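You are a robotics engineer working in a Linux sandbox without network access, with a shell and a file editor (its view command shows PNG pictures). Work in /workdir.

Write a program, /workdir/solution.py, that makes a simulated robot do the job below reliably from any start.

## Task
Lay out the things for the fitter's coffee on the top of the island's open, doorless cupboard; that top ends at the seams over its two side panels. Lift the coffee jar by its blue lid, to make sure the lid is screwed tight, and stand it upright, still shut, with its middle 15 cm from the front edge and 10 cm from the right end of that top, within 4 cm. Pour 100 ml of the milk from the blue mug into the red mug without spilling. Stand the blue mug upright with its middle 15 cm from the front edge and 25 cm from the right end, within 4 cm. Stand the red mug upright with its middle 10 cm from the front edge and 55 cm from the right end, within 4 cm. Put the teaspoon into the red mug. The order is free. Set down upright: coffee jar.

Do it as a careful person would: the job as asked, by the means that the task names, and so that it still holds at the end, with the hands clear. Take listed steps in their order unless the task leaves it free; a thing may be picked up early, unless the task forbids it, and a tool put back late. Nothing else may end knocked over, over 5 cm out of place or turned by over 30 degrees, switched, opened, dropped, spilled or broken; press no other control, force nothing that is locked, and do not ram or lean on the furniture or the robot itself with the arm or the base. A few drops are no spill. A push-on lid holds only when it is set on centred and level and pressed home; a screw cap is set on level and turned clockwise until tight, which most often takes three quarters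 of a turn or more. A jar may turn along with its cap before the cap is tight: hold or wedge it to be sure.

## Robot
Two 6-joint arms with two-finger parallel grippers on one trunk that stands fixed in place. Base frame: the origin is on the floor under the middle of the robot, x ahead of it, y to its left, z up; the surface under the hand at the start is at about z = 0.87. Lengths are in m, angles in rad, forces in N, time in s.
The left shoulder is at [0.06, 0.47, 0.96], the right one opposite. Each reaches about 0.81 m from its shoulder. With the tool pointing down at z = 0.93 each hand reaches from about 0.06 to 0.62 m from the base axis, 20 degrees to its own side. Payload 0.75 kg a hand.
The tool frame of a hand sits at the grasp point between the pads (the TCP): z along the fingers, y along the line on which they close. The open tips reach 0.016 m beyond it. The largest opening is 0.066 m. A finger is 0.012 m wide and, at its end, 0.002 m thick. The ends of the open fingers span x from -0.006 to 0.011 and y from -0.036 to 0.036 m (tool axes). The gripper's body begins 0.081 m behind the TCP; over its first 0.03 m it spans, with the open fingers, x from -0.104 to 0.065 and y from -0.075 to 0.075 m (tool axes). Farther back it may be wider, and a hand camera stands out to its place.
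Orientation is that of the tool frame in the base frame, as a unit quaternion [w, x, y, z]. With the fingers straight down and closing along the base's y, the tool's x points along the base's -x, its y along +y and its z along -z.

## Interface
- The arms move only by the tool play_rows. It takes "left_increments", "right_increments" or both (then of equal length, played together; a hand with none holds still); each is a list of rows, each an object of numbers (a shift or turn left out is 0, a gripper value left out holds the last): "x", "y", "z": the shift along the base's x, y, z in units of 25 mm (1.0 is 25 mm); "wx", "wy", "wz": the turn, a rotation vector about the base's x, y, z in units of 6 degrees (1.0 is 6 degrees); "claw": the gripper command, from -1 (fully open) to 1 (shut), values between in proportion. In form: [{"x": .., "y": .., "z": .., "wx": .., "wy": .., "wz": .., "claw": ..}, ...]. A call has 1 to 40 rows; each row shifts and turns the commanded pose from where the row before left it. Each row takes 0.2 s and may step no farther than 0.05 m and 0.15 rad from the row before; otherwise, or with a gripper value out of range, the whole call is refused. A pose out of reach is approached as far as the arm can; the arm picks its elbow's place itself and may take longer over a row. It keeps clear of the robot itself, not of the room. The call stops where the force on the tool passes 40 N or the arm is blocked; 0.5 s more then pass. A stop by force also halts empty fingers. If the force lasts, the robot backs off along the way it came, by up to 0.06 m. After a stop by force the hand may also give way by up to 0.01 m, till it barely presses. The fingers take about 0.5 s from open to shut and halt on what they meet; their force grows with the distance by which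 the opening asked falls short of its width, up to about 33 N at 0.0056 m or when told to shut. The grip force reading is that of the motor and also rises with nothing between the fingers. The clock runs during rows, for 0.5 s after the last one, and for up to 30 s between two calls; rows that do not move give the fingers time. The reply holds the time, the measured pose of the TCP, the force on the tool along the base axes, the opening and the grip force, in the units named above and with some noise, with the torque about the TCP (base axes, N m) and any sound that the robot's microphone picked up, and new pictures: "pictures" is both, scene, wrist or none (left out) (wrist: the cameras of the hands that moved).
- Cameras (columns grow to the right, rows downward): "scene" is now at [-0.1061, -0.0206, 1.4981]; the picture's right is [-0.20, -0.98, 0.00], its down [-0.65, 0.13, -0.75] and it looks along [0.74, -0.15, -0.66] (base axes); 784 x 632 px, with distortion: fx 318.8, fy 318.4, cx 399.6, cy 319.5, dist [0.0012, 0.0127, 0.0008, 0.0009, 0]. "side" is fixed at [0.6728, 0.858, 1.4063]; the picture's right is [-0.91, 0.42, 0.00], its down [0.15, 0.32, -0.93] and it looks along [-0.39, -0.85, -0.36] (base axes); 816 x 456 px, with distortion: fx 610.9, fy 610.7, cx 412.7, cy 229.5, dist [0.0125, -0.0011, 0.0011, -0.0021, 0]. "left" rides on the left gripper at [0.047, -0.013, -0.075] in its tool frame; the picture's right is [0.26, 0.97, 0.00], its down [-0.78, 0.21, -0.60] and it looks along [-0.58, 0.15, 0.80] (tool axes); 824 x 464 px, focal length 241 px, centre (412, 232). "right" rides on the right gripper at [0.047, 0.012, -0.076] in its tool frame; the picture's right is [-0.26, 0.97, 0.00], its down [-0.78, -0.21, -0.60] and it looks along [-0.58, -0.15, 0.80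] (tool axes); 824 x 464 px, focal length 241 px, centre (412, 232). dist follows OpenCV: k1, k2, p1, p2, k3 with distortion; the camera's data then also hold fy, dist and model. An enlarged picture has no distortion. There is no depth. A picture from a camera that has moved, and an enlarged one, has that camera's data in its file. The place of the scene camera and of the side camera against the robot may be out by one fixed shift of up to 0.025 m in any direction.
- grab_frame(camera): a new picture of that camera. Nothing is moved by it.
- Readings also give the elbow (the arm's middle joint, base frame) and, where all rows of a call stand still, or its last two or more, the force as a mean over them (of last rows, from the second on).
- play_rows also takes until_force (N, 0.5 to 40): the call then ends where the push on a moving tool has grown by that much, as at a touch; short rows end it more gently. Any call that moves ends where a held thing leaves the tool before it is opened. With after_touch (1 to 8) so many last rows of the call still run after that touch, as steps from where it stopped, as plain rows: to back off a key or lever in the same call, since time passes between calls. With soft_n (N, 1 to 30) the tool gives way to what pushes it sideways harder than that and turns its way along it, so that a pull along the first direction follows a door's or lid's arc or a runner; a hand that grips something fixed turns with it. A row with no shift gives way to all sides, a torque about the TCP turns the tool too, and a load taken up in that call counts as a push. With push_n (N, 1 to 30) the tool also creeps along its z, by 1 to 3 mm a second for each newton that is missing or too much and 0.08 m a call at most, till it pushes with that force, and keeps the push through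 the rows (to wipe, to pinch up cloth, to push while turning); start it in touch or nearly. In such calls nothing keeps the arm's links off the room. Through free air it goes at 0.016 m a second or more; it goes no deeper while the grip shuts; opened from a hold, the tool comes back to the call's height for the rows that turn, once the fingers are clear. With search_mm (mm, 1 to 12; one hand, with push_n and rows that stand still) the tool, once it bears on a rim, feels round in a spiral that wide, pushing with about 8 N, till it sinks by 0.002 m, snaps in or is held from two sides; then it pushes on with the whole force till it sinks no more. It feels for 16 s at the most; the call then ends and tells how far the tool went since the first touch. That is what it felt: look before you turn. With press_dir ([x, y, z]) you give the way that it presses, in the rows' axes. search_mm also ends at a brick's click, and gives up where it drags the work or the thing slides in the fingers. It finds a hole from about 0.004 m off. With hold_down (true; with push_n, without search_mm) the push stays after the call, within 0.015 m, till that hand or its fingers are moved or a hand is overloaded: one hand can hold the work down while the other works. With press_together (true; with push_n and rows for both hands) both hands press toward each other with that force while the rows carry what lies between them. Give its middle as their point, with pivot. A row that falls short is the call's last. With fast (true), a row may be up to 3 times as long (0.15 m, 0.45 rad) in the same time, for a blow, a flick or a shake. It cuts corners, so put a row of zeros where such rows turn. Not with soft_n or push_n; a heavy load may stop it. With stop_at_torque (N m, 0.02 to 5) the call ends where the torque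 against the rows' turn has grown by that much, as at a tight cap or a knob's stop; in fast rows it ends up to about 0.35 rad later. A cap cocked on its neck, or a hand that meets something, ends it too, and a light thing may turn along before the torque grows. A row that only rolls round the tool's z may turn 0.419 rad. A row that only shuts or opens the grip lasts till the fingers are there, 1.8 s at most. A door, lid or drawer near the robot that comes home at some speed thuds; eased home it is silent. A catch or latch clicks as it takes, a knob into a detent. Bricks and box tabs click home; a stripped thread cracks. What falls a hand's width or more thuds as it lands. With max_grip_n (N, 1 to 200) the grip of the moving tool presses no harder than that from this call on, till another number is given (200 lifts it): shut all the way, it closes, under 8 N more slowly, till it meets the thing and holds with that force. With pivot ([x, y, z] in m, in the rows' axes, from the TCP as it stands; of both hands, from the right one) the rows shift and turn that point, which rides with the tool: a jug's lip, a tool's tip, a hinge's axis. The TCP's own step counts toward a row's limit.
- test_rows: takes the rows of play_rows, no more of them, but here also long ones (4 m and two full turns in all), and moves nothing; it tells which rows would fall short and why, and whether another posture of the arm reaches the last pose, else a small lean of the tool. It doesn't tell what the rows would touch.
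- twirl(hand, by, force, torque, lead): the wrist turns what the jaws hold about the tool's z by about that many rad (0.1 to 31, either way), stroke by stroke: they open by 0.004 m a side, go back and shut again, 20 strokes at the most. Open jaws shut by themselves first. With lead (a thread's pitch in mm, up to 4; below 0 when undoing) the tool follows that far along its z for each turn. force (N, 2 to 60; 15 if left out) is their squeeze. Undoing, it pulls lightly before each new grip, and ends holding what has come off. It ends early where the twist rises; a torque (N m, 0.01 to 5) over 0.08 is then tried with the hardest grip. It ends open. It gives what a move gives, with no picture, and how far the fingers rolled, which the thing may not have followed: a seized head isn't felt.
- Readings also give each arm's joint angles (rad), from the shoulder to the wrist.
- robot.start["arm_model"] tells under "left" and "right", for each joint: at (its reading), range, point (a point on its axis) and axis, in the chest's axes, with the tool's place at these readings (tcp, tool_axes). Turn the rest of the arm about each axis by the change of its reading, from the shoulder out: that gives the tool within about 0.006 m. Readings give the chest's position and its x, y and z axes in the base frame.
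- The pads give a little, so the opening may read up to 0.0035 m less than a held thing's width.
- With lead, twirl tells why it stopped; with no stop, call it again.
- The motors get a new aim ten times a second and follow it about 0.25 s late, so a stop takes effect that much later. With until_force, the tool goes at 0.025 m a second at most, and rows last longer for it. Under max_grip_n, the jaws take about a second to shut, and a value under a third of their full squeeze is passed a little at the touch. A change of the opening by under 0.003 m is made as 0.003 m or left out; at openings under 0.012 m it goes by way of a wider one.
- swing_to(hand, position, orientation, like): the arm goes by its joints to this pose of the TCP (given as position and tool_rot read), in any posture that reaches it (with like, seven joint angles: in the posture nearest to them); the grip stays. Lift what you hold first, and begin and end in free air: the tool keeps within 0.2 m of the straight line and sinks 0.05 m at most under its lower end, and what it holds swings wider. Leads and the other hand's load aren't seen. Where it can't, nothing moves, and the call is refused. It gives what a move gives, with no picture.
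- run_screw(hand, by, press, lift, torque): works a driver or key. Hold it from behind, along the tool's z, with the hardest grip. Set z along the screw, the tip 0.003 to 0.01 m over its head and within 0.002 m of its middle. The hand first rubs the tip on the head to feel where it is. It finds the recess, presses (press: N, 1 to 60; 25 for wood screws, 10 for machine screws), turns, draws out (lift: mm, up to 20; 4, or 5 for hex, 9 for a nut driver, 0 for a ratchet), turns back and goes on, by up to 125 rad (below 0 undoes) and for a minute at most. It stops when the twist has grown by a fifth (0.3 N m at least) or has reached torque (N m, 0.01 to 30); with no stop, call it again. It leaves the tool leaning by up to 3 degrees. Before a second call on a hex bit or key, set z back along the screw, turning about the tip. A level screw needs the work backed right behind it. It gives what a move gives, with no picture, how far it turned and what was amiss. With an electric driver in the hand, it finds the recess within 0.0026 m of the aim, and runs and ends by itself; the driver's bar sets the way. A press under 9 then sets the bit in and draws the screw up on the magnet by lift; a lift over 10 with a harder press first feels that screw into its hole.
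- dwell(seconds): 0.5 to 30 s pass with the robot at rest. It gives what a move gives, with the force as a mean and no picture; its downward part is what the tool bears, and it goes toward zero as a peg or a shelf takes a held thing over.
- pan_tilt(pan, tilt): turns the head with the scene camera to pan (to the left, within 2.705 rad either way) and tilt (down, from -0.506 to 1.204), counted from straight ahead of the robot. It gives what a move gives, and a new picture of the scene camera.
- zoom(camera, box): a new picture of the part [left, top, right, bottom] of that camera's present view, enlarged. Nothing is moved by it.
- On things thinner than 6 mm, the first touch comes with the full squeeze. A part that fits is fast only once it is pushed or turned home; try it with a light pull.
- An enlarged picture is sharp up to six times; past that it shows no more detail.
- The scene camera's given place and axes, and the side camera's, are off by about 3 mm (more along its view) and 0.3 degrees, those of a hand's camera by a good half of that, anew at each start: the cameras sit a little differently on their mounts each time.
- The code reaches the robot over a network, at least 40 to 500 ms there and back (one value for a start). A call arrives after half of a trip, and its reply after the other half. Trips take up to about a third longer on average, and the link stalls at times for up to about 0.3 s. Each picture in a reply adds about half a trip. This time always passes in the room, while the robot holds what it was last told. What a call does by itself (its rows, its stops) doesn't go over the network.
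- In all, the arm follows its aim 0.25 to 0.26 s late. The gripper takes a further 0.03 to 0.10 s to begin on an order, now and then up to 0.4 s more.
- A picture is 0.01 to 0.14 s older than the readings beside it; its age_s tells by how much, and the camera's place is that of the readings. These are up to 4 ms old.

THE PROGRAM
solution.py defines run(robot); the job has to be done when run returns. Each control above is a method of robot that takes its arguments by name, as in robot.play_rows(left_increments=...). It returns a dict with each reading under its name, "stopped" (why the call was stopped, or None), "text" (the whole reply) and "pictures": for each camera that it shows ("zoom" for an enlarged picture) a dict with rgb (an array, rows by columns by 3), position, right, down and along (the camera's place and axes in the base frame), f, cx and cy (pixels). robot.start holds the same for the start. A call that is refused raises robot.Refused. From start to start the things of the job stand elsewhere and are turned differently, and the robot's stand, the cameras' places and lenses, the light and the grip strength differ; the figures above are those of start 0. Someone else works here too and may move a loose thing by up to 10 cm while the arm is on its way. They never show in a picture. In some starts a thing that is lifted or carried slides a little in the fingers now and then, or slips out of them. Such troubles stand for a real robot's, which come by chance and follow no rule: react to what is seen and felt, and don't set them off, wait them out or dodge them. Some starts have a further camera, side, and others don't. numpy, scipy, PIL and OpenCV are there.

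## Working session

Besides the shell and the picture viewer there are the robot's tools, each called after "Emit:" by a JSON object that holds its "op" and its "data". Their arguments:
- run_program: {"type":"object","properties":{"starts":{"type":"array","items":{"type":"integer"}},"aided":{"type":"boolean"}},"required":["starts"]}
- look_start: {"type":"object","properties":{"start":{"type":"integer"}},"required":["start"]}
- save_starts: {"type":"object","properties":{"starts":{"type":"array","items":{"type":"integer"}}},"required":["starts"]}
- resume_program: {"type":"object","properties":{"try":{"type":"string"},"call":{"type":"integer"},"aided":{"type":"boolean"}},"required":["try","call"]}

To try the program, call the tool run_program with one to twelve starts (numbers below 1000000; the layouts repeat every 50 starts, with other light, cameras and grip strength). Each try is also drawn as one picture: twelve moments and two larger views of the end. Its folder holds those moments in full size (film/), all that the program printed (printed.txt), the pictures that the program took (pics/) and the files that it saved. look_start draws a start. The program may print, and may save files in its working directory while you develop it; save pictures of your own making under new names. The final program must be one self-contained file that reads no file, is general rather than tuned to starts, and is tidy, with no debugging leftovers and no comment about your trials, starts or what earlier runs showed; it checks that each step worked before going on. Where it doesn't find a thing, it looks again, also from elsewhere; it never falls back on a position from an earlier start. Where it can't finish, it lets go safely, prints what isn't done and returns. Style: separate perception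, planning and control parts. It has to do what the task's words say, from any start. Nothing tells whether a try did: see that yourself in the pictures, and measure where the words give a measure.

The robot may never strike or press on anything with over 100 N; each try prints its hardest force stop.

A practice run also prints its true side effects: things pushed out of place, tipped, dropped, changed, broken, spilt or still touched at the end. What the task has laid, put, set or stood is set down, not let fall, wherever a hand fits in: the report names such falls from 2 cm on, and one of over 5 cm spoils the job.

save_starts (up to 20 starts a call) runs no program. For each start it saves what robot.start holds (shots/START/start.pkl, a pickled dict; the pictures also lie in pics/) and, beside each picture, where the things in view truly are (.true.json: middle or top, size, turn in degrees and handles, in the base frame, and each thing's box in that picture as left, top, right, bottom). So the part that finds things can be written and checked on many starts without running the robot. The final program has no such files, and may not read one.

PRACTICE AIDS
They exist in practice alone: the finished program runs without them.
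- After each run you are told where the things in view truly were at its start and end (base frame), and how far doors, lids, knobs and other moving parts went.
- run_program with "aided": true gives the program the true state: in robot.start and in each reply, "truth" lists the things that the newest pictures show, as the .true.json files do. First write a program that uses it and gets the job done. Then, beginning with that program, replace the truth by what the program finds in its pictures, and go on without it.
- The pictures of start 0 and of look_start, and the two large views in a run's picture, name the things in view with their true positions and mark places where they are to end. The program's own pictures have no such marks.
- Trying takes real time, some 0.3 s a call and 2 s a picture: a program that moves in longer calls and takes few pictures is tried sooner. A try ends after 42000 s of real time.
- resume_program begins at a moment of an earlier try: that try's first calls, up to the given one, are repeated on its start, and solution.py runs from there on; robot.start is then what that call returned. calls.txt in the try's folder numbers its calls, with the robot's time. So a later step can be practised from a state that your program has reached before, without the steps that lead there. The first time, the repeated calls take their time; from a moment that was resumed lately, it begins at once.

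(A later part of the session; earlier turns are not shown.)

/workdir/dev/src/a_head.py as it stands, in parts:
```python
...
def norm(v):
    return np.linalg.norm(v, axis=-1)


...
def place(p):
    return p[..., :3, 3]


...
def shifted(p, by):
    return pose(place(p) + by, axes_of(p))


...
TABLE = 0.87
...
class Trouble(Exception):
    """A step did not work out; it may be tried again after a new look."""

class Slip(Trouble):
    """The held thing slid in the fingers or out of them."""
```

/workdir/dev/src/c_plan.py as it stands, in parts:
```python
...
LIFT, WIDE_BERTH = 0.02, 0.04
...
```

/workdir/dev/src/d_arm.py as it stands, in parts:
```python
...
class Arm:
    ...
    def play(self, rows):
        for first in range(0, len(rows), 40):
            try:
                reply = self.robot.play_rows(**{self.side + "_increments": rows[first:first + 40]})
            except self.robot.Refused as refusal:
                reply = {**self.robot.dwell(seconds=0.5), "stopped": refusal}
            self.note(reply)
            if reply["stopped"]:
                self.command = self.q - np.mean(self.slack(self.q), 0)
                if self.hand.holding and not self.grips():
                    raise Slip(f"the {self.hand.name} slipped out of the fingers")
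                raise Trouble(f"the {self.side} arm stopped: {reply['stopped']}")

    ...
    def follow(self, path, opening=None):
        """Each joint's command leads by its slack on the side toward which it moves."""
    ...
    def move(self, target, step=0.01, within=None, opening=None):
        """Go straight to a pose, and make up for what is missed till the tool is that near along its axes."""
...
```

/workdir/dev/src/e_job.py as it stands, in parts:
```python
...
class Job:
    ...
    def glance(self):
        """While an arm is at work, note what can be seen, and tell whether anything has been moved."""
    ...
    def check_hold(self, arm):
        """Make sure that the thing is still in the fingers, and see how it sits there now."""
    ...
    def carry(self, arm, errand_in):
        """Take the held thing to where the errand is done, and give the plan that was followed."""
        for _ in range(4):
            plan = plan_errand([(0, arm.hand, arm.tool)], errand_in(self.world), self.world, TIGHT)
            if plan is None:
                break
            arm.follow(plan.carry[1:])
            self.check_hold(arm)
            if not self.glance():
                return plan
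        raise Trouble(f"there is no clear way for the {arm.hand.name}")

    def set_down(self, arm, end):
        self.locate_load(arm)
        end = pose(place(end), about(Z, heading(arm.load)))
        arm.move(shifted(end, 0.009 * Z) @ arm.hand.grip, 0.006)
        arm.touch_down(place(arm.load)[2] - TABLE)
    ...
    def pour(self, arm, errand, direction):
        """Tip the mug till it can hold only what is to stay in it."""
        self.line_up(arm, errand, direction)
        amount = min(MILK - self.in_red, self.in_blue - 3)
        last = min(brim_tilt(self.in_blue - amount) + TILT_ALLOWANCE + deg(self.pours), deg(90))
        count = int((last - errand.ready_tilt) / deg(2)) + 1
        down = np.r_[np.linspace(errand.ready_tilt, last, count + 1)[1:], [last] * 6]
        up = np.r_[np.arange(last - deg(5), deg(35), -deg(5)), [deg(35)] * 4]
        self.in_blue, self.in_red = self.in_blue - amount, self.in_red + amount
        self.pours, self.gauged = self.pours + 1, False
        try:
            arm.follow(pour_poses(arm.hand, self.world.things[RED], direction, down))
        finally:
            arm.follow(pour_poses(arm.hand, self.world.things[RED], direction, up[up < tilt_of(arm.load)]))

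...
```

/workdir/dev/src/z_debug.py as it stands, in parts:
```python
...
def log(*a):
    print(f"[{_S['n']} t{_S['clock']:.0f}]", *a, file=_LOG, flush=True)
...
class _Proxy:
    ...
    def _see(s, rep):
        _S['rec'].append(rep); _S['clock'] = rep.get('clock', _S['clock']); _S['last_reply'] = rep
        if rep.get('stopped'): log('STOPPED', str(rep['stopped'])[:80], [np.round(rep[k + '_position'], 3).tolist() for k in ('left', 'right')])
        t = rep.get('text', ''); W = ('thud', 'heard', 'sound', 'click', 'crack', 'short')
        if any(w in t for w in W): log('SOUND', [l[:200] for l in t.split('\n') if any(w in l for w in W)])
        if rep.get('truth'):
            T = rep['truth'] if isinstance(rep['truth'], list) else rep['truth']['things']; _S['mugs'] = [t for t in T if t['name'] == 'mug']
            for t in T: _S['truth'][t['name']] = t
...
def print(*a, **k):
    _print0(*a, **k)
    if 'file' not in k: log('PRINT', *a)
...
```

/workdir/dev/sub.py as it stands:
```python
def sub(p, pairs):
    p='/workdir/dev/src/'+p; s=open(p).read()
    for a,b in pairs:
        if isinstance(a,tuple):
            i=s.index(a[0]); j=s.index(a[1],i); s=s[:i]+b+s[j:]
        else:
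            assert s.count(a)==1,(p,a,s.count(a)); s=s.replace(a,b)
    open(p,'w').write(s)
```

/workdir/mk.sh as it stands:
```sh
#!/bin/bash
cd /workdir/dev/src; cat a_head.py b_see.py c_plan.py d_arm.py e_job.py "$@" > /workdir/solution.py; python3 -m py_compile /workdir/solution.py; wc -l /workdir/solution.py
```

```bash
cd /workdir; ls runs/019_start7; sed -n 20,26p runs/019_start7/calls.txt | cut -c1-900; cat runs/019_start7/printed.txt | cut -c1-700; for s in 4 6 8; do echo == $s; grep -E "PLAN|PRINT|STOPPED|GAUGE|MOVED|SOUND|FULL|survey|RECOVER" runs/019_start$s/log.txt | cut -c1-200; done
```

```text
calls.txt
film
film.png
log.txt
looks.pkl
pics
printed.txt
solution.py
20 31.8 s play_rows
21 33.4 s play_rows
22 33.5 s zoom
23 34.8 s play_rows
24 34.9 s zoom
25 39.3 s play_rows
26 39.4 s zoom
While lifting the jar and standing it in its place: the right arm stopped: stopped in row 3 (right hand): the force on the tool passed its limit at 40 N (the readings are from after the stop); the commanded pose is now the measured one.
While standing the red mug in its place: the left arm stopped: stopped in row 4 (left hand): the force on the tool passed its limit at 40 N (the readings are from after the stop); the commanded pose is now the measured one.
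While putting the spoon into the red mug: the teaspoon is not where it was seen.
The coffee things are laid out.
== 4
[5 t10] survey coffee[239 101]0 blue[169 565]10 red[138 458]180 teaspoon[ 97 252]123
[5 t10] PLAN right coffee jar Put lean 9 az 30 end [150. 100.]
[43 t72] survey blue[169 565]10 red[138 458]180 teaspoon[ 97 252]123 coffee[151  99]0
[43 t72] PLAN left blue mug Put lean 0 az 70 end [208. 570.]
[67 t122] survey red[138 458]180 teaspoon[ 97 253]123 coffee[151  99]0 blue[208 573]40
[67 t122] PLAN left red mug Put lean 0 az -80 end [109.2 547.5]
[90 t165] survey teaspoon[ 97 252]123 coffee[151  99]0 blue[210 574]35 red[114 550]165
[94 t177] GAUGE all 162.07946498881202 blue 162.07946498881202 red 0.0
[95 t177] survey teaspoon[ 97 253]123 coffee[151  99]0 blue[210 574]35 red[114 550]165
[95 t177] PLAN left blue mug Pour lean 0 az -115 end 70.0
[118 t218]  FULL want 72.7 read 73.0 seen 72.3 q 0.74 d [-2.4 -1.   0.4] [72, 0]
[131 t247] survey teaspoon[ 97 252]123 coffee[151  99]0 red[114 550]165 blue[ 76 389]-65
[139 t272] GAUGE all 162.07946498881202 blue 62.07946498881202 red 100.0
[140 t272] survey teaspoon[ 97 252]123 coffee[151  99]0 red[114 550]165 blue[ 76 389]-65
[140 t272] PLAN left blue mug Put lean 0 az 115 end [208. 510.]
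[165 t320] survey teaspoon[ 97 252]123 coffee[151  99]0 red[113 550]165 blue[212 512]-35
[165 t320] PLAN right teaspoon Put lean 15 az 180 end [ 55. 370.]
[192 t380] survey coffee[151  99]0 red[113 550]165 blue[212 512]-35 teaspoon[ 53 373]-79
[192 t380] PLAN left teaspoon Dip lean 0 az 180 end [15. 74.]
[221 t444] survey coffee[151  99]0 red[113 550]165 blue[212 512]-35 teaspoon[113 550]15
[221 t444] PLAN left blue mug Put lean 0 az 125 end [ 72. 370.]
[242 t486] survey coffee[151  99]0 red[113 550]165 teaspoon[113 550]15 blue[ 76 351]-20
[242 t486] PLAN right blue mug Put lean 0 az -110 end [143.3 256.8]
[268 t531] survey coffee[151  99]0 red[113 550]165 teaspoon[113 550]15 blue[149 253]-45
[268 t531] PRINT The coffee things are laid out.
== 6
[5 t7] survey coffee[184 205]0 blue[129 531]-0 red[158 422]180 teaspoon[ 76 314]151
[5 t7] PLAN right coffee jar Put lean 9 az 135 end [150. 100.]
[37 t54] survey blue[129 531]-0 red[158 421]180 teaspoon[ 76 314]151 coffee[150 100]0
[37 t54] PLAN left blue mug Put lean 0 az 70 end [225. 570.]
[60 t93] survey red[158 422]-180 teaspoon[ 77 314]151 coffee[150 100]0 blue[227 572]40
[60 t93] PLAN left red mug Put lean 20 az -100 end [109.2 547.5]
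[62 t101] MOVED red[105 421]180 teaspoon[ 77 314]151 coffee[150 100]0 blue[227 572]40
[62 t101] PRINT While standing the red mug in its place: something was moved.
[62 t101] RECOVER [(None, False, 0.0659), (None, False, 0.0659)] fit 0.80
[64 t110] survey red[105 421]180 teaspoon[ 77 314]151 coffee[150 100]0 blue[227 572]40
[64 t110] PLAN left red mug Put lean 0 az -70 end [108.2 545.2]
[87 t150] survey teaspoon[ 77 314]151 coffee[150 100]0 blue[227 572]40 red[109 545]150
[91 t162] GAUGE all 140.57944235724122 blue 140.57944235724122 red 0.0
[92 t162] survey teaspoon[ 77 314]151 coffee[150 100]0 blue[227 572]40 red[109 545]150
[92 t162] PLAN left blue mug Pour lean 0 az 95 end 70.0
[109 t194]  FULL want 77.5 read 77.7 seen 76.2 q 0.65 d [-13.4  -0.3  -5.1] [77, 0]
[124 t221] survey teaspoon[ 77 314]151 coffee[150 100]0 red[109 545]150 blue[140 450]55
[132 t245] GAUGE all 140.57944235724122 blue 40.57944235724122 red 100.0
[133 t245] survey teaspoon[ 77 314]151 coffee[150 100]0 red[109 545]150 blue[140 450]55
[133 t245] PLAN right teaspoon Dip lean 0 az 180 end [30. 74.]
[166 t308] survey coffee[150 100]0 red[109 545]150 blue[140 450]55 teaspoon[109 545]35
[166 t308] PLAN right blue mug Put lean 0 az 175 end [140.8 247.5]
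[188 t343] survey coffee[150 100]0 red[109 545]150 teaspoon[109 545]35 blue[141 247]10
[188 t343] PRINT The coffee things are laid out.
== 8
[5 t8] survey coffee[225 283]-0 blue[164 525]75 red[194 398]10 teaspoon[ 60 303]123
[5 t8] PLAN right coffee jar Put lean 32 az -120 end [150. 100.]
[39 t60] survey blue[164 525]75 red[194 398]10 teaspoon[ 60 303]123 coffee[153 102]-0
[39 t60] PLAN left blue mug Put lean 0 az 125 end [208. 570.]
[63 t101] survey red[194 398]10 teaspoon[ 60 303]123 coffee[153 102]-0 blue[203 571]80
[63 t101] PLAN left red mug Put lean 10 az 80 end [ 95.2 541.8]
[85 t140] survey teaspoon[ 60 303]123 coffee[153 102]-0 blue[203 571]80 red[ 96 541]55
[89 t151] GAUGE all 149.16210899188448 blue 149.16210899188448 red 0.0
[90 t151] survey teaspoon[ 60 303]123 coffee[153 102]-0 blue[203 571]80 red[ 96 541]55
[90 t151] PLAN left blue mug Pour lean 0 az -70 end 70.0
[114 t192]  FULL want 75.5 read 76.0 seen 74.7 q 0.72 d [-12.   -1.2  -5.1] [75, 0]
[128 t219] survey teaspoon[ 60 303]123 coffee[153 102]-0 red[ 96 541]55 blue[152 452]-95
[136 t239] GAUGE all 149.16210899188448 blue 49.16210899188448 red 100.0
[137 t239] survey teaspoon[ 60 303]123 coffee[153 102]-0 red[ 96 541]55 blue[152 452]-95
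[137 t239] PLAN right teaspoon Dip lean 0 az 180 end [45. 81.]
[168 t302] survey coffee[153 102]-0 red[ 96 541]55 blue[152 452]-95 teaspoon[ 96 541]55
[168 t302] PLAN right blue mug Put lean 35 az -91 end [158.3 254.7]
[181 t322] STOPPED stopped in row 4 (right hand): the force on the tool passed its limit at 40 N (t [[0.268, 0.507, 1.158], [0.372, 0.1, 0.976]]
[181 t322] PRINT While standing the blue mug in its place: the right arm stopped: stopped in row 4 (right hand): the force on the tool passed its limit at 40 N (the readings are from after the stop); 
[181 t322] RECOVER [(None, False, 0.0657), ('blue mug', True, 0.0054)] fit 0.74
[192 t342] survey coffee[153 102]-0 red[ 96 541]55 teaspoon[ 96 541]55 blue[ 73 310]-95
[192 t342] PLAN right blue mug Put lean 0 az -80 end [152.5 259.2]
[215 t378] survey coffee[153 102]-0 red[ 96 541]55 teaspoon[ 96 541]55 blue[148 256]-110
[215 t378] PRINT The coffee things are laid out.
```

```bash
cd /workdir; cp solution.py dev/solution_019.py; cat > solution.py <<'EOF'
import numpy as np
def run(robot):
    s = robot.start
    def show(tag, r): print(tag, np.round(r['right_position'],4), np.round(r['right_force'],1), np.round(r['right_joint angles'],3), r.get('stopped'))
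    show('start', s)
    d = np.array([0.06-0.536, -0.47+0.139]); d /= np.linalg.norm(d)
    for step in (0.004, 0.007, 0.010, 0.014):
        for sign in (1, -1):
            n = int(round(0.056/step)); v = sign*d*0.056/n/0.025
            r = robot.play_rows(right_increments=[{'x': float(v[0]), 'y': float(v[1])}]*n); show(f'{step} {sign}', r)
            if r['stopped']: return
EOF
```

```text
(no output)
```

Emit:
{"op": "resume_program", "data": {"try": "019_start7", "call": 22, "aided": true}}

```text
start 7: the program ran to its end; ended at 51 s after 8 calls; force stops 0; side effects: coffee/cap is still touched; picture: runs/020_start7/film.png
truly, at the start (base frame, m): coffee jar middle [0.537, -0.135, 0.951], turned 133.0 degrees; island open cupboard top top [0.45, -0.075, 0.87], turned -90.0 degrees; mug middle [0.507, 0.162, 0.917], turned 106.0 degrees; mug middle [0.51, 0.012, 0.917], turned 129.0 degrees; teaspoon middle [0.377, -0.134, 0.877], turned 92.0 degrees; lid middle [0.537, -0.135, 1.023], turned 132.0 degrees
truly, at the end (base frame, m): coffee jar middle [0.542, -0.134, 0.97], turned 133.0 degrees; island open cupboard top top [0.45, -0.075, 0.87], turned -90.0 degrees; mug middle [0.507, 0.162, 0.917], turned 106.0 degrees; mug middle [0.51, 0.012, 0.917], turned 129.0 degrees; teaspoon middle [0.377, -0.134, 0.877], turned 92.0 degrees; lid middle [0.54, -0.134, 1.042], turned 133.0 degrees; kitchen plan middle [0.874, -0.238, 0.873], its own corners [[0.825, -0.12, 0.87], [0.78, -0.325, 0.87], [0.922, -0.355, 0.891], [0.969, -0.151, 0.877]], 100% lying open; tool battery middle [0.586, 0.448, 0.908], turned -86.0 degrees; long spirit level middle [0.649, -0.511, 0.898], turned 92.0 degrees; battery two release catch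 middle [0.592, 0.391, 0.908], turned to -0.0 degrees (shut 0.0, open 12.0); last cleat screw middle [0.62, 0.64, 0.926], slid to 0.0 (shut 0.0, open 0.018)
truly, parts that move: battery two release catch turns from 0 (shut) to 12 (open) degrees: -0 at the start, -0 to -0 on the way, -0 at the end; last cleat screw slides from 0 (shut) to 18 (open) mm: 0 at the start, 0 to 0 on the way, 0 at the end
start [ 0.5385 -0.1335  1.0513] [-24.9 -18.5 -18.7] [ 0.623  0.649  0.     0.663 -0.028  1.492  0.098] None
0.004 1 [ 0.4967 -0.1629  1.0343] [23.1 16.   2.5] [ 0.625  0.412  0.     1.114 -0.031  1.314  0.101] None
0.004 -1 [ 0.5387 -0.1331  1.0511] [-25.8 -18.  -17.3] [ 0.623  0.651  0.     0.66  -0.031  1.494  0.096] None
0.007 1 [ 0.4968 -0.1631  1.0342] [22.4 16.5  2.3] [ 0.623  0.41   0.     1.115 -0.031  1.312  0.099] None
0.007 -1 [ 0.539  -0.1333  1.052 ] [-25.4 -18.6 -17.1] [ 0.621  0.648  0.     0.663 -0.026  1.489  0.096] None
0.01 1 [ 0.4963 -0.1637  1.0337] [22.2 15.6  0.5] [ 0.621  0.405  0.     1.126 -0.026  1.304  0.096] None
0.01 -1 [ 0.5392 -0.1344  1.0517] [-24.6 -16.9 -16.7] [ 0.62   0.644  0.     0.672 -0.024  1.484  0.093] None
0.014 1 [ 0.4974 -0.1641  1.0331] [22.4 16.   0.9] [ 0.62   0.408  0.     1.122 -0.026  1.306  0.096] None
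0.014 -1 [ 0.5389 -0.1339  1.0514] [-24.3 -18.2 -17.8] [ 0.621  0.644  0.     0.674 -0.026  1.484  0.096] None
```

```bash
cd /workdir; cat > /tmp/e.py <<'EOF'
exec(open('/workdir/dev/sub.py').read())
sub('a_head.py', [('''class Slip(Trouble):
    """The held thing slid in the fingers or out of them."""
''', '''class Slip(Trouble):
    """The held thing slid in the fingers or out of them."""


class Halt(Trouble):
    """The robot ended a move early."""
''')])
sub('d_arm.py', [('''                raise Trouble(f"the {self.side} arm stopped: {reply['stopped']}")''', '''                raise Halt(f"the {self.side} arm stopped: {reply['stopped']}")''')])
sub('e_job.py', [('''            arm.follow(plan.carry[1:])
            self.check_hold(arm)
            if not self.glance():
                return plan
''', '''            try:
                arm.follow(plan.carry[1:])
            except Halt as halt:  # a stretched arm's friction can read as a push
                print(f"While carrying the {arm.hand.name}: {halt}.")
                arm.move(shifted(arm.tool, max(TABLE + LIFT - place(arm.load)[2], 0) * Z), 0.005)
                plan = None
            self.check_hold(arm)
            if not self.glance() and plan:
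                return plan
'''), ('[last] * 6]', '[last] * 8]')])
sub('z_debug.py', [('''        t = rep.get('text', '')''', '''        for k in ('left', 'right'):
            if k + '_force' in rep and norm(np.array(rep[k + '_force'])) > 34 and _S.get('F' + k) != round(rep[k + '_position'][2], 3): _S['F' + k] = round(rep[k + '_position'][2], 3); log('   force', k, np.round(rep[k + '_force']), 'elbow', rep[k + '_joint angles'][3])
        t = rep.get('text', '')''')])
EOF
python3 /tmp/e.py; ./mk.sh z_debug.py; python3 -c "import solution"
```

```text
2020 /workdir/solution.py
```

Emit:
{"op": "run_program", "data": {"starts": [2,9,10,11,12,13,14,15], "aided": true}}

```text
start 2: the program ran to its end; ended at 342 s after 199 calls; force stops 0; side effects: none; picture: runs/021_start2/film.png
truly, at the start (base frame, m): coffee jar middle [0.484, -0.261, 0.951], turned -163.0 degrees; island open cupboard top top [0.4, -0.075, 0.87], turned -90.0 degrees; mug middle [0.402, 0.14, 0.917], turned 180.0 degrees; mug middle [0.392, -0.024, 0.917], turned -84.0 degrees; teaspoon middle [0.339, -0.12, 0.877], turned 175.0 degrees; lid middle [0.484, -0.261, 1.023], turned -163.0 degrees
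truly, at the end (base frame, m): coffee jar middle [0.411, -0.299, 0.951], turned -153.0 degrees; island open cupboard top top [0.4, -0.075, 0.87], turned -90.0 degrees; mug middle [0.413, -0.155, 0.917], turned -107.0 degrees; mug middle [0.355, 0.156, 0.917], turned 161.0 degrees; teaspoon middle [0.387, 0.151, 0.938], turned -134.0 degrees; lid middle [0.411, -0.299, 1.023], turned -153.0 degrees; tool battery middle [0.536, 0.448, 0.908], turned -86.0 degrees; battery two release catch middle [0.542, 0.391, 0.908], turned to -0.0 degrees (shut 0.0, open 12.0); last cleat screw middle [0.57, 0.64, 0.926], slid to 0.0 (shut 0.0, open 0.018); long spirit level middle [0.599, -0.511, 0.898], turned 92.0 degrees
truly, parts that move: battery two release catch turns from 0 (shut) to 12 (open) degrees: -0 at the start, -0 to -0 on the way, -0 at the end; last cleat screw slides from 0 (shut) to 18 (open) mm: 0 at the start, 0 to 0 on the way, 0 at the end; cordless drill chuck turns from 0 (shut) to 360 (open) degrees: -0 at the start, -0 to -0 on the way, -0 at the end; cordless drill trigger slides from 0 (shut) to 9 (open) mm: -0 at the start, -0 to -0 on the way, -0 at the end
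While standing the red mug in its place: the blue mug slipped out of the fingers.
While putting the spoon into the red mug: the teaspoon slipped out of the fingers.
The coffee things are laid out.

start 9: the program ran to its end; ended at 950 s after 476 calls; force stops 0; side effects: tea mug1 tipped; spilled 157 ml or g; something was spilt; picture: runs/021_start9/film.png
truly, at the start (base frame, m): coffee jar middle [0.382, -0.239, 0.951], turned -119.0 degrees; island open cupboard top top [0.35, -0.125, 0.87], turned -90.0 degrees; mug middle [0.409, 0.108, 0.917], turned -166.0 degrees; mug middle [0.37, -0.03, 0.917], turned 45.0 degrees; teaspoon middle [0.251, -0.139, 0.877], turned -99.0 degrees; lid middle [0.382, -0.239, 1.023], turned -119.0 degrees; tool battery middle [0.486, 0.398, 0.908], turned -86.0 degrees; battery two release catch middle [0.492, 0.341, 0.908], turned to -0.0 degrees (shut 0.0, open 12.0); cordless drill middle [0.602, 0.419, 0.903], turned -86.0 degrees; cordless drill trigger middle [0.614, 0.391, 0.902], slid to -0.0 (shut 0.0, open 0.009)
truly, at the end (base frame, m): coffee jar middle [0.359, -0.352, 0.951], turned -134.0 degrees; island open cupboard top top [0.35, -0.125, 0.87], turned -90.0 degrees; mug middle [0.352, 0.213, 0.9], turned -168.0 degrees; mug middle [0.306, 0.108, 0.917], turned 51.0 degrees; teaspoon middle [0.296, 0.111, 0.938], turned -85.0 degrees; lid middle [0.359, -0.352, 1.023], turned -134.0 degrees; tool battery middle [0.486, 0.398, 0.908], turned -86.0 degrees; last cleat screw middle [0.52, 0.59, 0.926], slid to 0.0 (shut 0.0, open 0.018); battery two release catch middle [0.492, 0.341, 0.908], turned to -0.0 degrees (shut 0.0, open 12.0); long spirit level middle [0.549,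 -0.561, 0.898], turned 92.0 degrees; middle cleat screw middle [0.52, 0.71, 0.926], slid to 0.0 (shut 0.0, open 0.018); cordless drill middle [0.602, 0.419, 0.903], turned -86.0 degrees; cordless drill trigger middle [0.614, 0.391, 0.902], slid to -0.0 (shut 0.0, open 0.009); cleat panel middle [0.56, 0.71, 0.889], turned -90.0 degrees
truly, parts that move: battery two release catch turns from 0 (shut) to 12 (open) degrees: -0 at the start, -0 to -0 on the way, -0 at the end; cordless drill trigger slides from 0 (shut) to 9 (open) mm: -0 at the start, -0 to -0 on the way, -0 at the end; last cleat screw slides from 0 (shut) to 18 (open) mm: 0 at the start, 0 to 0 on the way, 0 at the end; middle cleat screw slides from 0 (shut) to 18 (open) mm: 0 at the start, 0 to 0 on the way, 0 at the end; cordless drill chuck turns from 0 (shut) to 360 (open) degrees: -0 at the start, -0 to -0 on the way, -0 at the end
While standing the red mug in its place: the red mug doesn't sit in the fingers as it should.
While pouring the milk: the blue mug slipped out of the fingers.
While pouring the milk: the mugs are not ready.
While pouring the milk: the mugs are not ready.
While pouring the milk: the mugs are not ready.
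While pouring the milk: the mugs are not ready.
While standing the blue mug in its place: a thing can't be found.
While standing the blue mug in its place: a thing can't be found.
While standing the blue mug in its place: a thing can't be found.
While standing the blue mug in its place: a thing can't be found.
While pouring the milk: the mugs are not ready.
While pouring the milk: the mugs are not ready.
While pouring the milk: the mugs are not ready.
While pouring the milk: the mugs are not ready.
While standing the blue mug in its place: a thing can't be found.
While standing the blue mug in its place: a thing can't be found.
While standing the blue mug in its place: a thing can't be found.
While standing the blue mug in its place: a thing can't be found.
While pouring the milk: the mugs are not ready.
While pouring the milk: the mugs are not ready.
While pouring the milk: the mugs are not ready.
While pouring the milk: the mugs are not ready.
While standing the blue mug in its place: a thing can't be found.
While standing the blue mug in its place: a thing can't be found.
While standing the blue mug in its place: a thing can't be found.
While standing the blue mug in its place: a thing can't be found.
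Not done: pouring the milk; standing the blue mug in its place.

start 10: the program ran to its end; ended at 634 s after 324 calls; force stops 4, the hardest at 58 N; side effects: none; picture: runs/021_start10/film.png
truly, at the start (base frame, m): coffee jar middle [0.465, -0.302, 0.951], turned 164.0 degrees; island open cupboard top top [0.4, -0.125, 0.87], turned -90.0 degrees; mug middle [0.412, 0.04, 0.917], turned 0.0 degrees; mug middle [0.405, -0.078, 0.917], turned -156.0 degrees; teaspoon middle [0.299, -0.278, 0.877], turned 68.0 degrees; lid middle [0.465, -0.302, 1.023], turned 164.0 degrees; tool battery middle [0.536, 0.398, 0.908], turned -86.0 degrees; battery two release catch middle [0.542, 0.341, 0.908], turned to -0.0 degrees (shut 0.0, open 12.0); last cleat screw middle [0.57, 0.59, 0.926], slid to 0.0 (shut 0.0, open 0.018)
truly, at the end (base frame, m): coffee jar middle [0.41, -0.352, 0.951], turned 160.0 degrees; island open cupboard top top [0.4, -0.125, 0.87], turned -90.0 degrees; mug middle [0.422, -0.213, 0.917], turned -42.0 degrees; mug middle [0.351, 0.102, 0.917], turned 150.0 degrees; teaspoon middle [0.376, 0.104, 0.937], turned -149.0 degrees; lid middle [0.41, -0.352, 1.023], turned 160.0 degrees; tool battery middle [0.536, 0.398, 0.908], turned -86.0 degrees; last cleat screw middle [0.57, 0.59, 0.926], slid to 0.0 (shut 0.0, open 0.018); battery two release catch middle [0.542, 0.341, 0.908], turned to -0.0 degrees (shut 0.0, open 12.0); long spirit level middle [0.599, -0.561, 0.898], turned 92.0 degrees; middle cleat screw middle [0.57, 0.71, 0.926], slid to 0.0 (shut 0.0, open 0.018)
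truly, parts that move: battery two release catch turns from 0 (shut) to 12 (open) degrees: -0 at the start, -0 to -0 on the way, -0 at the end; last cleat screw slides from 0 (shut) to 18 (open) mm: 0 at the start, 0 to 0 on the way, 0 at the end; middle cleat screw slides from 0 (shut) to 18 (open) mm: 0 at the start, 0 to 0 on the way, 0 at the end; cordless drill chuck turns from 0 (shut) to 360 (open) degrees: -0 at the start, -0 to -0 on the way, -0 at the end; cordless drill trigger slides from 0 (shut) to 9 (open) mm: -0 at the start, -0 to -0 on the way, -0 at the end
While putting the spoon into the red mug: the right arm stopped: stopped in row 1 (right hand): the force on the tool passed its limit at 40 N (the readings are from after the stop); the commanded pose is now the measured one.
While putting the spoon into the red mug: the right arm stopped: stopped in row 1 (right hand): the force on the tool passed its limit at 44 N (the readings are from after the stop); the commanded pose is now the measured one.
While putting the spoon into the red mug: the right arm stopped: stopped in row 2 (right hand): the force on the tool passed its limit at 46 N (the readings are from after the stop); the commanded pose is now the measured one.
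While putting the spoon into the red mug: the right arm stopped: stopped in row 1 (right hand): the force on the tool passed its limit at 58 N (the readings are from after the stop); the commanded pose is now the measured one.
The coffee things are laid out.

start 11: the program ran to its end; ended at 828 s after 342 calls; force stops 0; side effects: none; picture: runs/021_start11/film.png
truly, at the start (base frame, m): coffee jar middle [0.443, -0.169, 0.951], turned 129.0 degrees; island open cupboard top top [0.4, -0.075, 0.87], turned -90.0 degrees; mug middle [0.455, 0.172, 0.917], turned 126.0 degrees; mug middle [0.44, 0.006, 0.917], turned 66.0 degrees; teaspoon middle [0.3, -0.092, 0.877], turned -65.0 degrees; lid middle [0.443, -0.169, 1.023], turned 129.0 degrees; tool battery middle [0.536, 0.448, 0.908], turned -86.0 degrees; battery two release catch middle [0.542, 0.391, 0.908], turned to -0.0 degrees (shut 0.0, open 12.0)
truly, at the end (base frame, m): coffee jar middle [0.411, -0.3, 0.951], turned 116.0 degrees; island open cupboard top top [0.4, -0.075, 0.87], turned -90.0 degrees; mug middle [0.418, -0.157, 0.917], turned -24.0 degrees; mug middle [0.371, 0.153, 0.917], turned 71.0 degrees; teaspoon middle [0.357, 0.118, 0.94], turned 80.0 degrees; lid middle [0.411, -0.3, 1.023], turned 116.0 degrees; tool battery middle [0.536, 0.448, 0.908], turned -86.0 degrees; battery two release catch middle [0.542, 0.391, 0.908], turned to -0.0 degrees (shut 0.0, open 12.0); last cleat screw middle [0.57, 0.64, 0.926], slid to 0.0 (shut 0.0, open 0.018); long spirit level middle [0.599, -0.511, 0.898], turned 92.0 degrees
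truly, parts that move: battery two release catch turns from 0 (shut) to 12 (open) degrees: -0 at the start, -0 to -0 on the way, -0 at the end; last cleat screw slides from 0 (shut) to 18 (open) mm: 0 at the start, 0 to 0 on the way, 0 at the end; cordless drill trigger slides from 0 (shut) to 9 (open) mm: -0 at the start, -0 to -0 on the way, -0 at the end; cordless drill chuck turns from 0 (shut) to 360 (open) degrees: -0 at the start, -0 to -0 on the way, -0 at the end
While putting the spoon into the red mug: the spoon can't be seen in the red mug.
While putting the spoon into the red mug: no way was found to handle the teaspoon.
While putting the spoon into the red mug: no way was found to handle the teaspoon.
While putting the spoon into the red mug: no way was found to handle the teaspoon.
While putting the spoon into the red mug: no way was found to handle the teaspoon.
While putting the spoon into the red mug: no way was found to handle the teaspoon.
While putting the spoon into the red mug: no way was found to handle the teaspoon.
While putting the spoon into the red mug: no way was found to handle the teaspoon.
While putting the spoon into the red mug: no way was found to handle the teaspoon.
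While putting the spoon into the red mug: no way was found to handle the teaspoon.
While putting the spoon into the red mug: no way was found to handle the teaspoon.
While putting the spoon into the red mug: no way was found to handle the teaspoon.
Not done: putting the spoon into the red mug.

start 12: the program ran to its end; ended at 382 s after 231 calls; force stops 0; side effects: none; picture: runs/021_start12/film.png
truly, at the start (base frame, m): coffee jar middle [0.46, -0.204, 0.951], turned -169.0 degrees; island open cupboard top top [0.4, -0.075, 0.87], turned -90.0 degrees; mug middle [0.446, 0.196, 0.917], turned 138.0 degrees; mug middle [0.441, 0.05, 0.917], turned 88.0 degrees; teaspoon middle [0.362, -0.153, 0.877], turned 112.0 degrees; lid middle [0.46, -0.204, 1.023], turned -169.0 degrees
truly, at the end (base frame, m): coffee jar middle [0.41, -0.3, 0.951], turned -174.0 degrees; island open cupboard top top [0.4, -0.075, 0.87], turned -90.0 degrees; mug middle [0.419, -0.152, 0.917], turned -2.0 degrees; mug middle [0.365, 0.159, 0.917], turned 87.0 degrees; teaspoon middle [0.376, 0.154, 0.939], turned -135.0 degrees; lid middle [0.41, -0.3, 1.023], turned -174.0 degrees; tool battery middle [0.536, 0.448, 0.908], turned -86.0 degrees; battery two release catch middle [0.542, 0.391, 0.908], turned to -0.0 degrees (shut 0.0, open 12.0); long spirit level middle [0.599, -0.511, 0.898], turned 92.0 degrees
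truly, parts that move: battery two release catch turns from 0 (shut) to 12 (open) degrees: -0 at the start, -0 to -0 on the way, -0 at the end; last cleat screw slides from 0 (shut) to 18 (open) mm: 0 at the start, 0 to 0 on the way, 0 at the end; cordless drill trigger slides from 0 (shut) to 9 (open) mm: -0 at the start, -0 to -0 on the way, -0 at the end; cordless drill chuck turns from 0 (shut) to 360 (open) degrees: -0 at the start, -0 to -0 on the way, -0 at the end
The coffee things are laid out.

start 13: the program ran to its end; ended at 444 s after 269 calls; force stops 0; side effects: none; picture: runs/021_start13/film.png
truly, at the start (base frame, m): coffee jar middle [0.407, -0.164, 0.951], turned -162.0 degrees; island open cupboard top top [0.35, -0.125, 0.87], turned -90.0 degrees; mug middle [0.301, 0.155, 0.917], turned 170.0 degrees; mug middle [0.33, 0.024, 0.917], turned 111.0 degrees; teaspoon middle [0.266, -0.232, 0.877], turned 135.0 degrees; lid middle [0.407, -0.164, 1.023], turned -162.0 degrees; tool battery middle [0.486, 0.398, 0.908], turned -86.0 degrees; last cleat screw middle [0.52, 0.59, 0.926], slid to 0.0 (shut 0.0, open 0.018); battery two release catch middle [0.492, 0.341, 0.908], turned to -0.0 degrees (shut 0.0, open 12.0); middle cleat screw middle [0.52, 0.71, 0.926], slid to 0.0 (shut 0.0, open 0.018); cordless drill middle [0.602, 0.419, 0.903], turned -86.0 degrees; cordless drill trigger middle [0.614, 0.391, 0.902], slid to -0.0 (shut 0.0, open 0.009); cleat panel middle [0.56, 0.71, 0.889], turned -90.0 degrees
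truly, at the end (base frame, m): coffee jar middle [0.359, -0.352, 0.951], turned -178.0 degrees; island open cupboard top top [0.35, -0.125, 0.87], turned -90.0 degrees; mug middle [0.374, -0.203, 0.917], turned -2.0 degrees; mug middle [0.31, 0.108, 0.917], turned 118.0 degrees; teaspoon middle [0.322, 0.107, 0.938], turned -92.0 degrees; lid middle [0.359, -0.352, 1.023], turned -177.0 degrees; tool battery middle [0.486, 0.398, 0.908], turned -86.0 degrees; last cleat screw middle [0.52, 0.59, 0.926], slid to 0.0 (shut 0.0, open 0.018); battery two release catch middle [0.492, 0.341, 0.908], turned to -0.0 degrees (shut 0.0, open 12.0); long spirit level middle [0.549, -0.561, 0.898], turned 92.0 degrees; middle cleat screw middle [0.52, 0.71, 0.926], slid to 0.0 (shut 0.0, open 0.018); cordless drill middle [0.602, 0.419, 0.903], turned -86.0 degrees; cordless drill trigger middle [0.614, 0.391, 0.902], slid to -0.0 (shut 0.0, open 0.009)
truly, parts that move: last cleat screw slides from 0 (shut) to 18 (open) mm: 0 at the start, 0 to 0 on the way, 0 at the end; battery two release catch turns from 0 (shut) to 12 (open) degrees: -0 at the start, -0 to -0 on the way, -0 at the end; middle cleat screw slides from 0 (shut) to 18 (open) mm: 0 at the start, 0 to 0 on the way, 0 at the end; cordless drill trigger slides from 0 (shut) to 9 (open) mm: -0 at the start, -0 to -0 on the way, -0 at the end; cordless drill chuck turns from 0 (shut) to 360 (open) degrees: -0 at the start, -0 to -0 on the way, -0 at the end
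While putting the spoon into the red mug: the teaspoon is not where it was seen.
The coffee things are laid out.

start 14: the program ran to its end; ended at 931 s after 509 calls; force stops 0; side effects: tea mug1 tipped; spilled 60 ml or g; tea mug1 is still touched; tea mug1 was dropped, not set down; something was spilt; picture: runs/021_start14/film.png
truly, at the start (base frame, m): coffee jar middle [0.503, -0.152, 0.951], turned 169.0 degrees; island open cupboard top top [0.4, -0.025, 0.87], turned -90.0 degrees; mug middle [0.411, 0.238, 0.917], turned 53.0 degrees; mug middle [0.449, 0.085, 0.917], turned 14.0 degrees; teaspoon middle [0.338, -0.08, 0.877], turned -72.0 degrees; lid middle [0.503, -0.152, 1.023], turned 169.0 degrees
truly, at the end (base frame, m): coffee jar middle [0.415, -0.254, 0.951], turned 169.0 degrees; island open cupboard top top [0.4, -0.025, 0.87], turned -90.0 degrees; mug middle [0.204, 0.001, 0.871], turned -147.0 degrees; mug middle [0.362, 0.208, 0.917], turned 110.0 degrees; teaspoon middle [0.392, 0.189, 0.942], turned -177.0 degrees; lid middle [0.415, -0.254, 1.023], turned 169.0 degrees; tool battery middle [0.536, 0.498, 0.908], turned -86.0 degrees; battery two release catch middle [0.542, 0.441, 0.908], turned to -0.0 degrees (shut 0.0, open 12.0); last cleat screw middle [0.57, 0.69, 0.926], slid to 0.0 (shut 0.0, open 0.018); long spirit level middle [0.599, -0.462, 0.898], turned 92.0 degrees
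truly, parts that move: battery two release catch turns from 0 (shut) to 12 (open) degrees: -0 at the start, -0 to -0 on the way, -0 at the end; last cleat screw slides from 0 (shut) to 18 (open) mm: 0 at the start, 0 to 0 on the way, 0 at the end; cordless drill chuck turns from 0 (shut) to 360 (open) degrees: -0 at the start, -0 to -0 on the way, -0 at the end; cordless drill trigger slides from 0 (shut) to 9 (open) mm: -0 at the start, -0 to -0 on the way, -0 at the end
While pouring the milk: the red mug is not where it was seen.
While pouring the milk: the red mug is not where it was seen.
While pouring the milk: the blue mug slipped out of the fingers.
While pouring the milk: the mugs are not ready.
While pouring the milk: the mugs are not ready.
While standing the blue mug in its place: a thing can't be found.
While standing the blue mug in its place: a thing can't be found.
While standing the blue mug in its place: a thing can't be found.
While standing the blue mug in its place: a thing can't be found.
While pouring the milk: the mugs are not ready.
While pouring the milk: the mugs are not ready.
While pouring the milk: the mugs are not ready.
While pouring the milk: the mugs are not ready.
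While standing the blue mug in its place: a thing can't be found.
While standing the blue mug in its place: a thing can't be found.
While standing the blue mug in its place: a thing can't be found.
While standing the blue mug in its place: a thing can't be found.
While pouring the milk: the mugs are not ready.
While pouring the milk: the mugs are not ready.
While pouring the milk: the mugs are not ready.
While pouring the milk: the mugs are not ready.
While standing the blue mug in its place: a thing can't be found.
While standing the blue mug in its place: a thing can't be found.
While standing the blue mug in its place: a thing can't be found.
While standing the blue mug in its place: a thing can't be found.
Not done: pouring the milk; standing the blue mug in its place.

start 15: the program ran to its end; ended at 338 s after 208 calls; force stops 0; side effects: none; picture: runs/021_start15/film.png
truly, at the start (base frame, m): coffee jar middle [0.438, -0.148, 0.951], turned 30.0 degrees; island open cupboard top top [0.4, -0.025, 0.87], turned -90.0 degrees; mug middle [0.449, 0.2, 0.917], turned -48.0 degrees; mug middle [0.428, 0.037, 0.917], turned 156.0 degrees; teaspoon middle [0.304, -0.118, 0.877], turned -83.0 degrees; lid middle [0.438, -0.148, 1.023], turned 30.0 degrees
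truly, at the end (base frame, m): coffee jar middle [0.409, -0.25, 0.951], turned 13.0 degrees; island open cupboard top top [0.4, -0.025, 0.87], turned -90.0 degrees; mug middle [0.414, -0.106, 0.917], turned -96.0 degrees; mug middle [0.358, 0.21, 0.917], turned 117.0 degrees; teaspoon middle [0.383, 0.198, 0.938], turned -169.0 degrees; lid middle [0.409, -0.25, 1.023], turned 13.0 degrees; tool battery middle [0.536, 0.498, 0.908], turned -86.0 degrees; battery two release catch middle [0.542, 0.441, 0.908], turned to -0.0 degrees (shut 0.0, open 12.0); long spirit level middle [0.599, -0.461, 0.898], turned 92.0 degrees; last cleat screw middle [0.57, 0.69, 0.926], slid to 0.0 (shut 0.0, open 0.018)
truly, parts that move: battery two release catch turns from 0 (shut) to 12 (open) degrees: -0 at the start, -0 to -0 on the way, -0 at the end; last cleat screw slides from 0 (shut) to 18 (open) mm: 0 at the start, 0 to 0 on the way, 0 at the end; cordless drill chuck turns from 0 (shut) to 360 (open) degrees: -0 at the start, -0 to -0 on the way, -0 at the end; cordless drill trigger slides from 0 (shut) to 9 (open) mm: -0 at the start, -0 to -0 on the way, -0 at the end
While standing the red mug in its place: the red mug is not where it was seen.
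The coffee things are laid out.
```

```bash
cd /workdir; awk '/PRINT While pouring the milk: the mugs are not ready/{exit} {print}' runs/021_start9/log.txt | grep -v "lid in tool" | cut -c1-200
```

```text
[4 t7] top [ 233.9 -450.   870. ] 0.5 dz 0.9
[5 t7] survey coffee[171 212]0 blue[213 563]-165 red[145 408]45 teaspoon[ 37 311]-97
[5 t7] PLAN right coffee jar Put lean 9 az 180 end [150. 100.]
[8 t17]  sight coffee 0.96 off [-20.6  -5.2   0.1] slant [-1.   0.1  0. ] head 0
[12 t22]  sight coffee 1.00 off [-19.8  -5.1   0.3] slant [-1.2  1.1 -0. ] head 0
[14 t25]  sight coffee 0.99 off [-20.5  -5.3   0.9] slant [-0.7  0.5 -0. ] head 0
[16 t26]  sight coffee 0.98 off [-20.4  -4.9   0.9] slant [-1.   0.2 -0. ] head 0
[18 t28]  sight coffee 1.00 off [-20.1  -5.    0.8] slant [-1.1  0.3 -0. ] head 0
[20 t30]  sight coffee 0.98 off [-19.9  -4.7   0.7] slant [-1.1  0.5 -0. ] head 0
[21 t31]  shut w 64.7 shift [-0.8  0.1 -0.1]
[23 t33]  hold 0.98 w 64.7 moved [ 0.4 -0.1 -0.1] [-0.2  0.1  0. ]
[25 t37]  hold 0.98 w 64.7 moved [ 0.1  0.1 -0. ] [ 0.3 -0.1 -0. ]
[28 t41]  hold 0.98 w 64.7 moved [-0.1  0.1 -0.1] [ 0.1  0.3 -0. ]
[30 t43]  locate True 0.91 off [-21.7  -4.4   0.4] slant [-0.4  0.3 -0. ] tilt 0.8
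[34 t48]  touch exp 6.6 went 6.1 calls 3
[39 t58] survey blue[213 563]-165 red[145 408]45 teaspoon[ 37 311]-97 coffee[148  99]-0
[39 t58] PLAN left red mug Put lean 20 az 115 end [ 81.2 543.4]
[42 t67]  sight red 0.95 off [-19.6  -0.3  -3. ] slant [ 1.4 -1.1 -0. ] head 45
[46 t72]  sight red 0.99 off [-19.   -1.   -1.9] slant [ 2.1 -1.4  0. ] head 50
[50 t78]  shut w 5.5 shift [1.4 0.2 1.8]
[52 t80] PRINT While standing the red mug in its place: the red mug doesn't sit in the fingers as it should.
[52 t80] RECOVER [('red mug', True, 0.0101), (None, False, 0.0659)] fit 0.21
[55 t84]  locate True 0.69 off [-10.9   3.8  13.1] slant [ 3.7 -4.5 -0. ] tilt 3.7
[58 t89]  touch exp 11.3 went 6.3 calls 2
[63 t101] survey blue[213 563]-165 teaspoon[ 37 311]-97 coffee[148  99]-0 red[ 92 471]0
[63 t101] PLAN left red mug Put lean 0 az 125 end [ 81.2 543.4]
[66 t108]  sight red 0.85 off [-16.1  -0.3   0.1] slant [ 1.  -0.7  0. ] head 0
[68 t112]  sight red 0.82 off [-15.5  -0.2   0.8] slant [ 1.2 -0.4  0. ] head 0
[72 t117]  shut w 3.5 shift [-0.7 -0.6  2.2]
[74 t119]  hold 0.51 w 3.5 moved [ 4.9 -4.6  0.5] [-2.4 -2.8 -0. ]
[76 t123]  hold 0.51 w 3.5 moved [-0.2  0.7  0.4] [0.5 0.1 0. ]
[78 t123]  locate True 0.55 off [-16.4   5.   -1. ] slant [-1.5 -1.2 -0. ] tilt 3.1
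[82 t131]  touch exp 11.0 went 10.2 calls 3
[87 t141] survey blue[213 563]-165 teaspoon[ 37 311]-97 coffee[148  99]-0 red[ 81 545]45
[90 t148]  sight blue 0.92 off [-13.3   1.3   1. ] slant [0.8 0.5 0. ] head -165
[91 t153]  level 49.2 plain 0.75 ml 162
[91 t153]  level 49.5 plain 0.42 ml 163
[91 t153] GAUGE all 162.07946498881202 blue 162.07946498881202 red 0.0
[92 t153] survey blue[213 563]-165 teaspoon[ 37 311]-97 coffee[148  99]-0 red[ 81 545]45
[92 t153] PLAN left blue mug Pour lean 0 az -85 end 70.0
[95 t160]  sight blue 0.93 off [-14.5  -1.2   0.8] slant [ 1.3  0.1 -0. ] head -165
[98 t165]  sight blue 0.96 off [-14.7  -0.8   0.1] slant [ 1.2  0.1 -0. ] head -165
[100 t169]  shut w 3.5 shift [ 0.2 -0.4 -0.9]
[102 t170]  hold 0.86 w 3.5 moved [-0.7 -0.4  1.8] [ 1.8  0.3 -0. ]
[103 t174] STOPPED stopped in row 8 (left hand): the held thing left the tool; the commanded pose i [[0.4, 0.127, 1.056], [0.265, -0.508, 1.16]]
[103 t174] PRINT While pouring the milk: the blue mug slipped out of the fingers.
[103 t174] RECOVER [('blue mug', True, 0.0), (None, False, 0.0659)] fit 0.86
[106 t178]   move left [-0.2  0.6 -8.6]
[120 t211] survey teaspoon[ 37 311]-97 coffee[148  99]-0 red[ 82 546]50
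```

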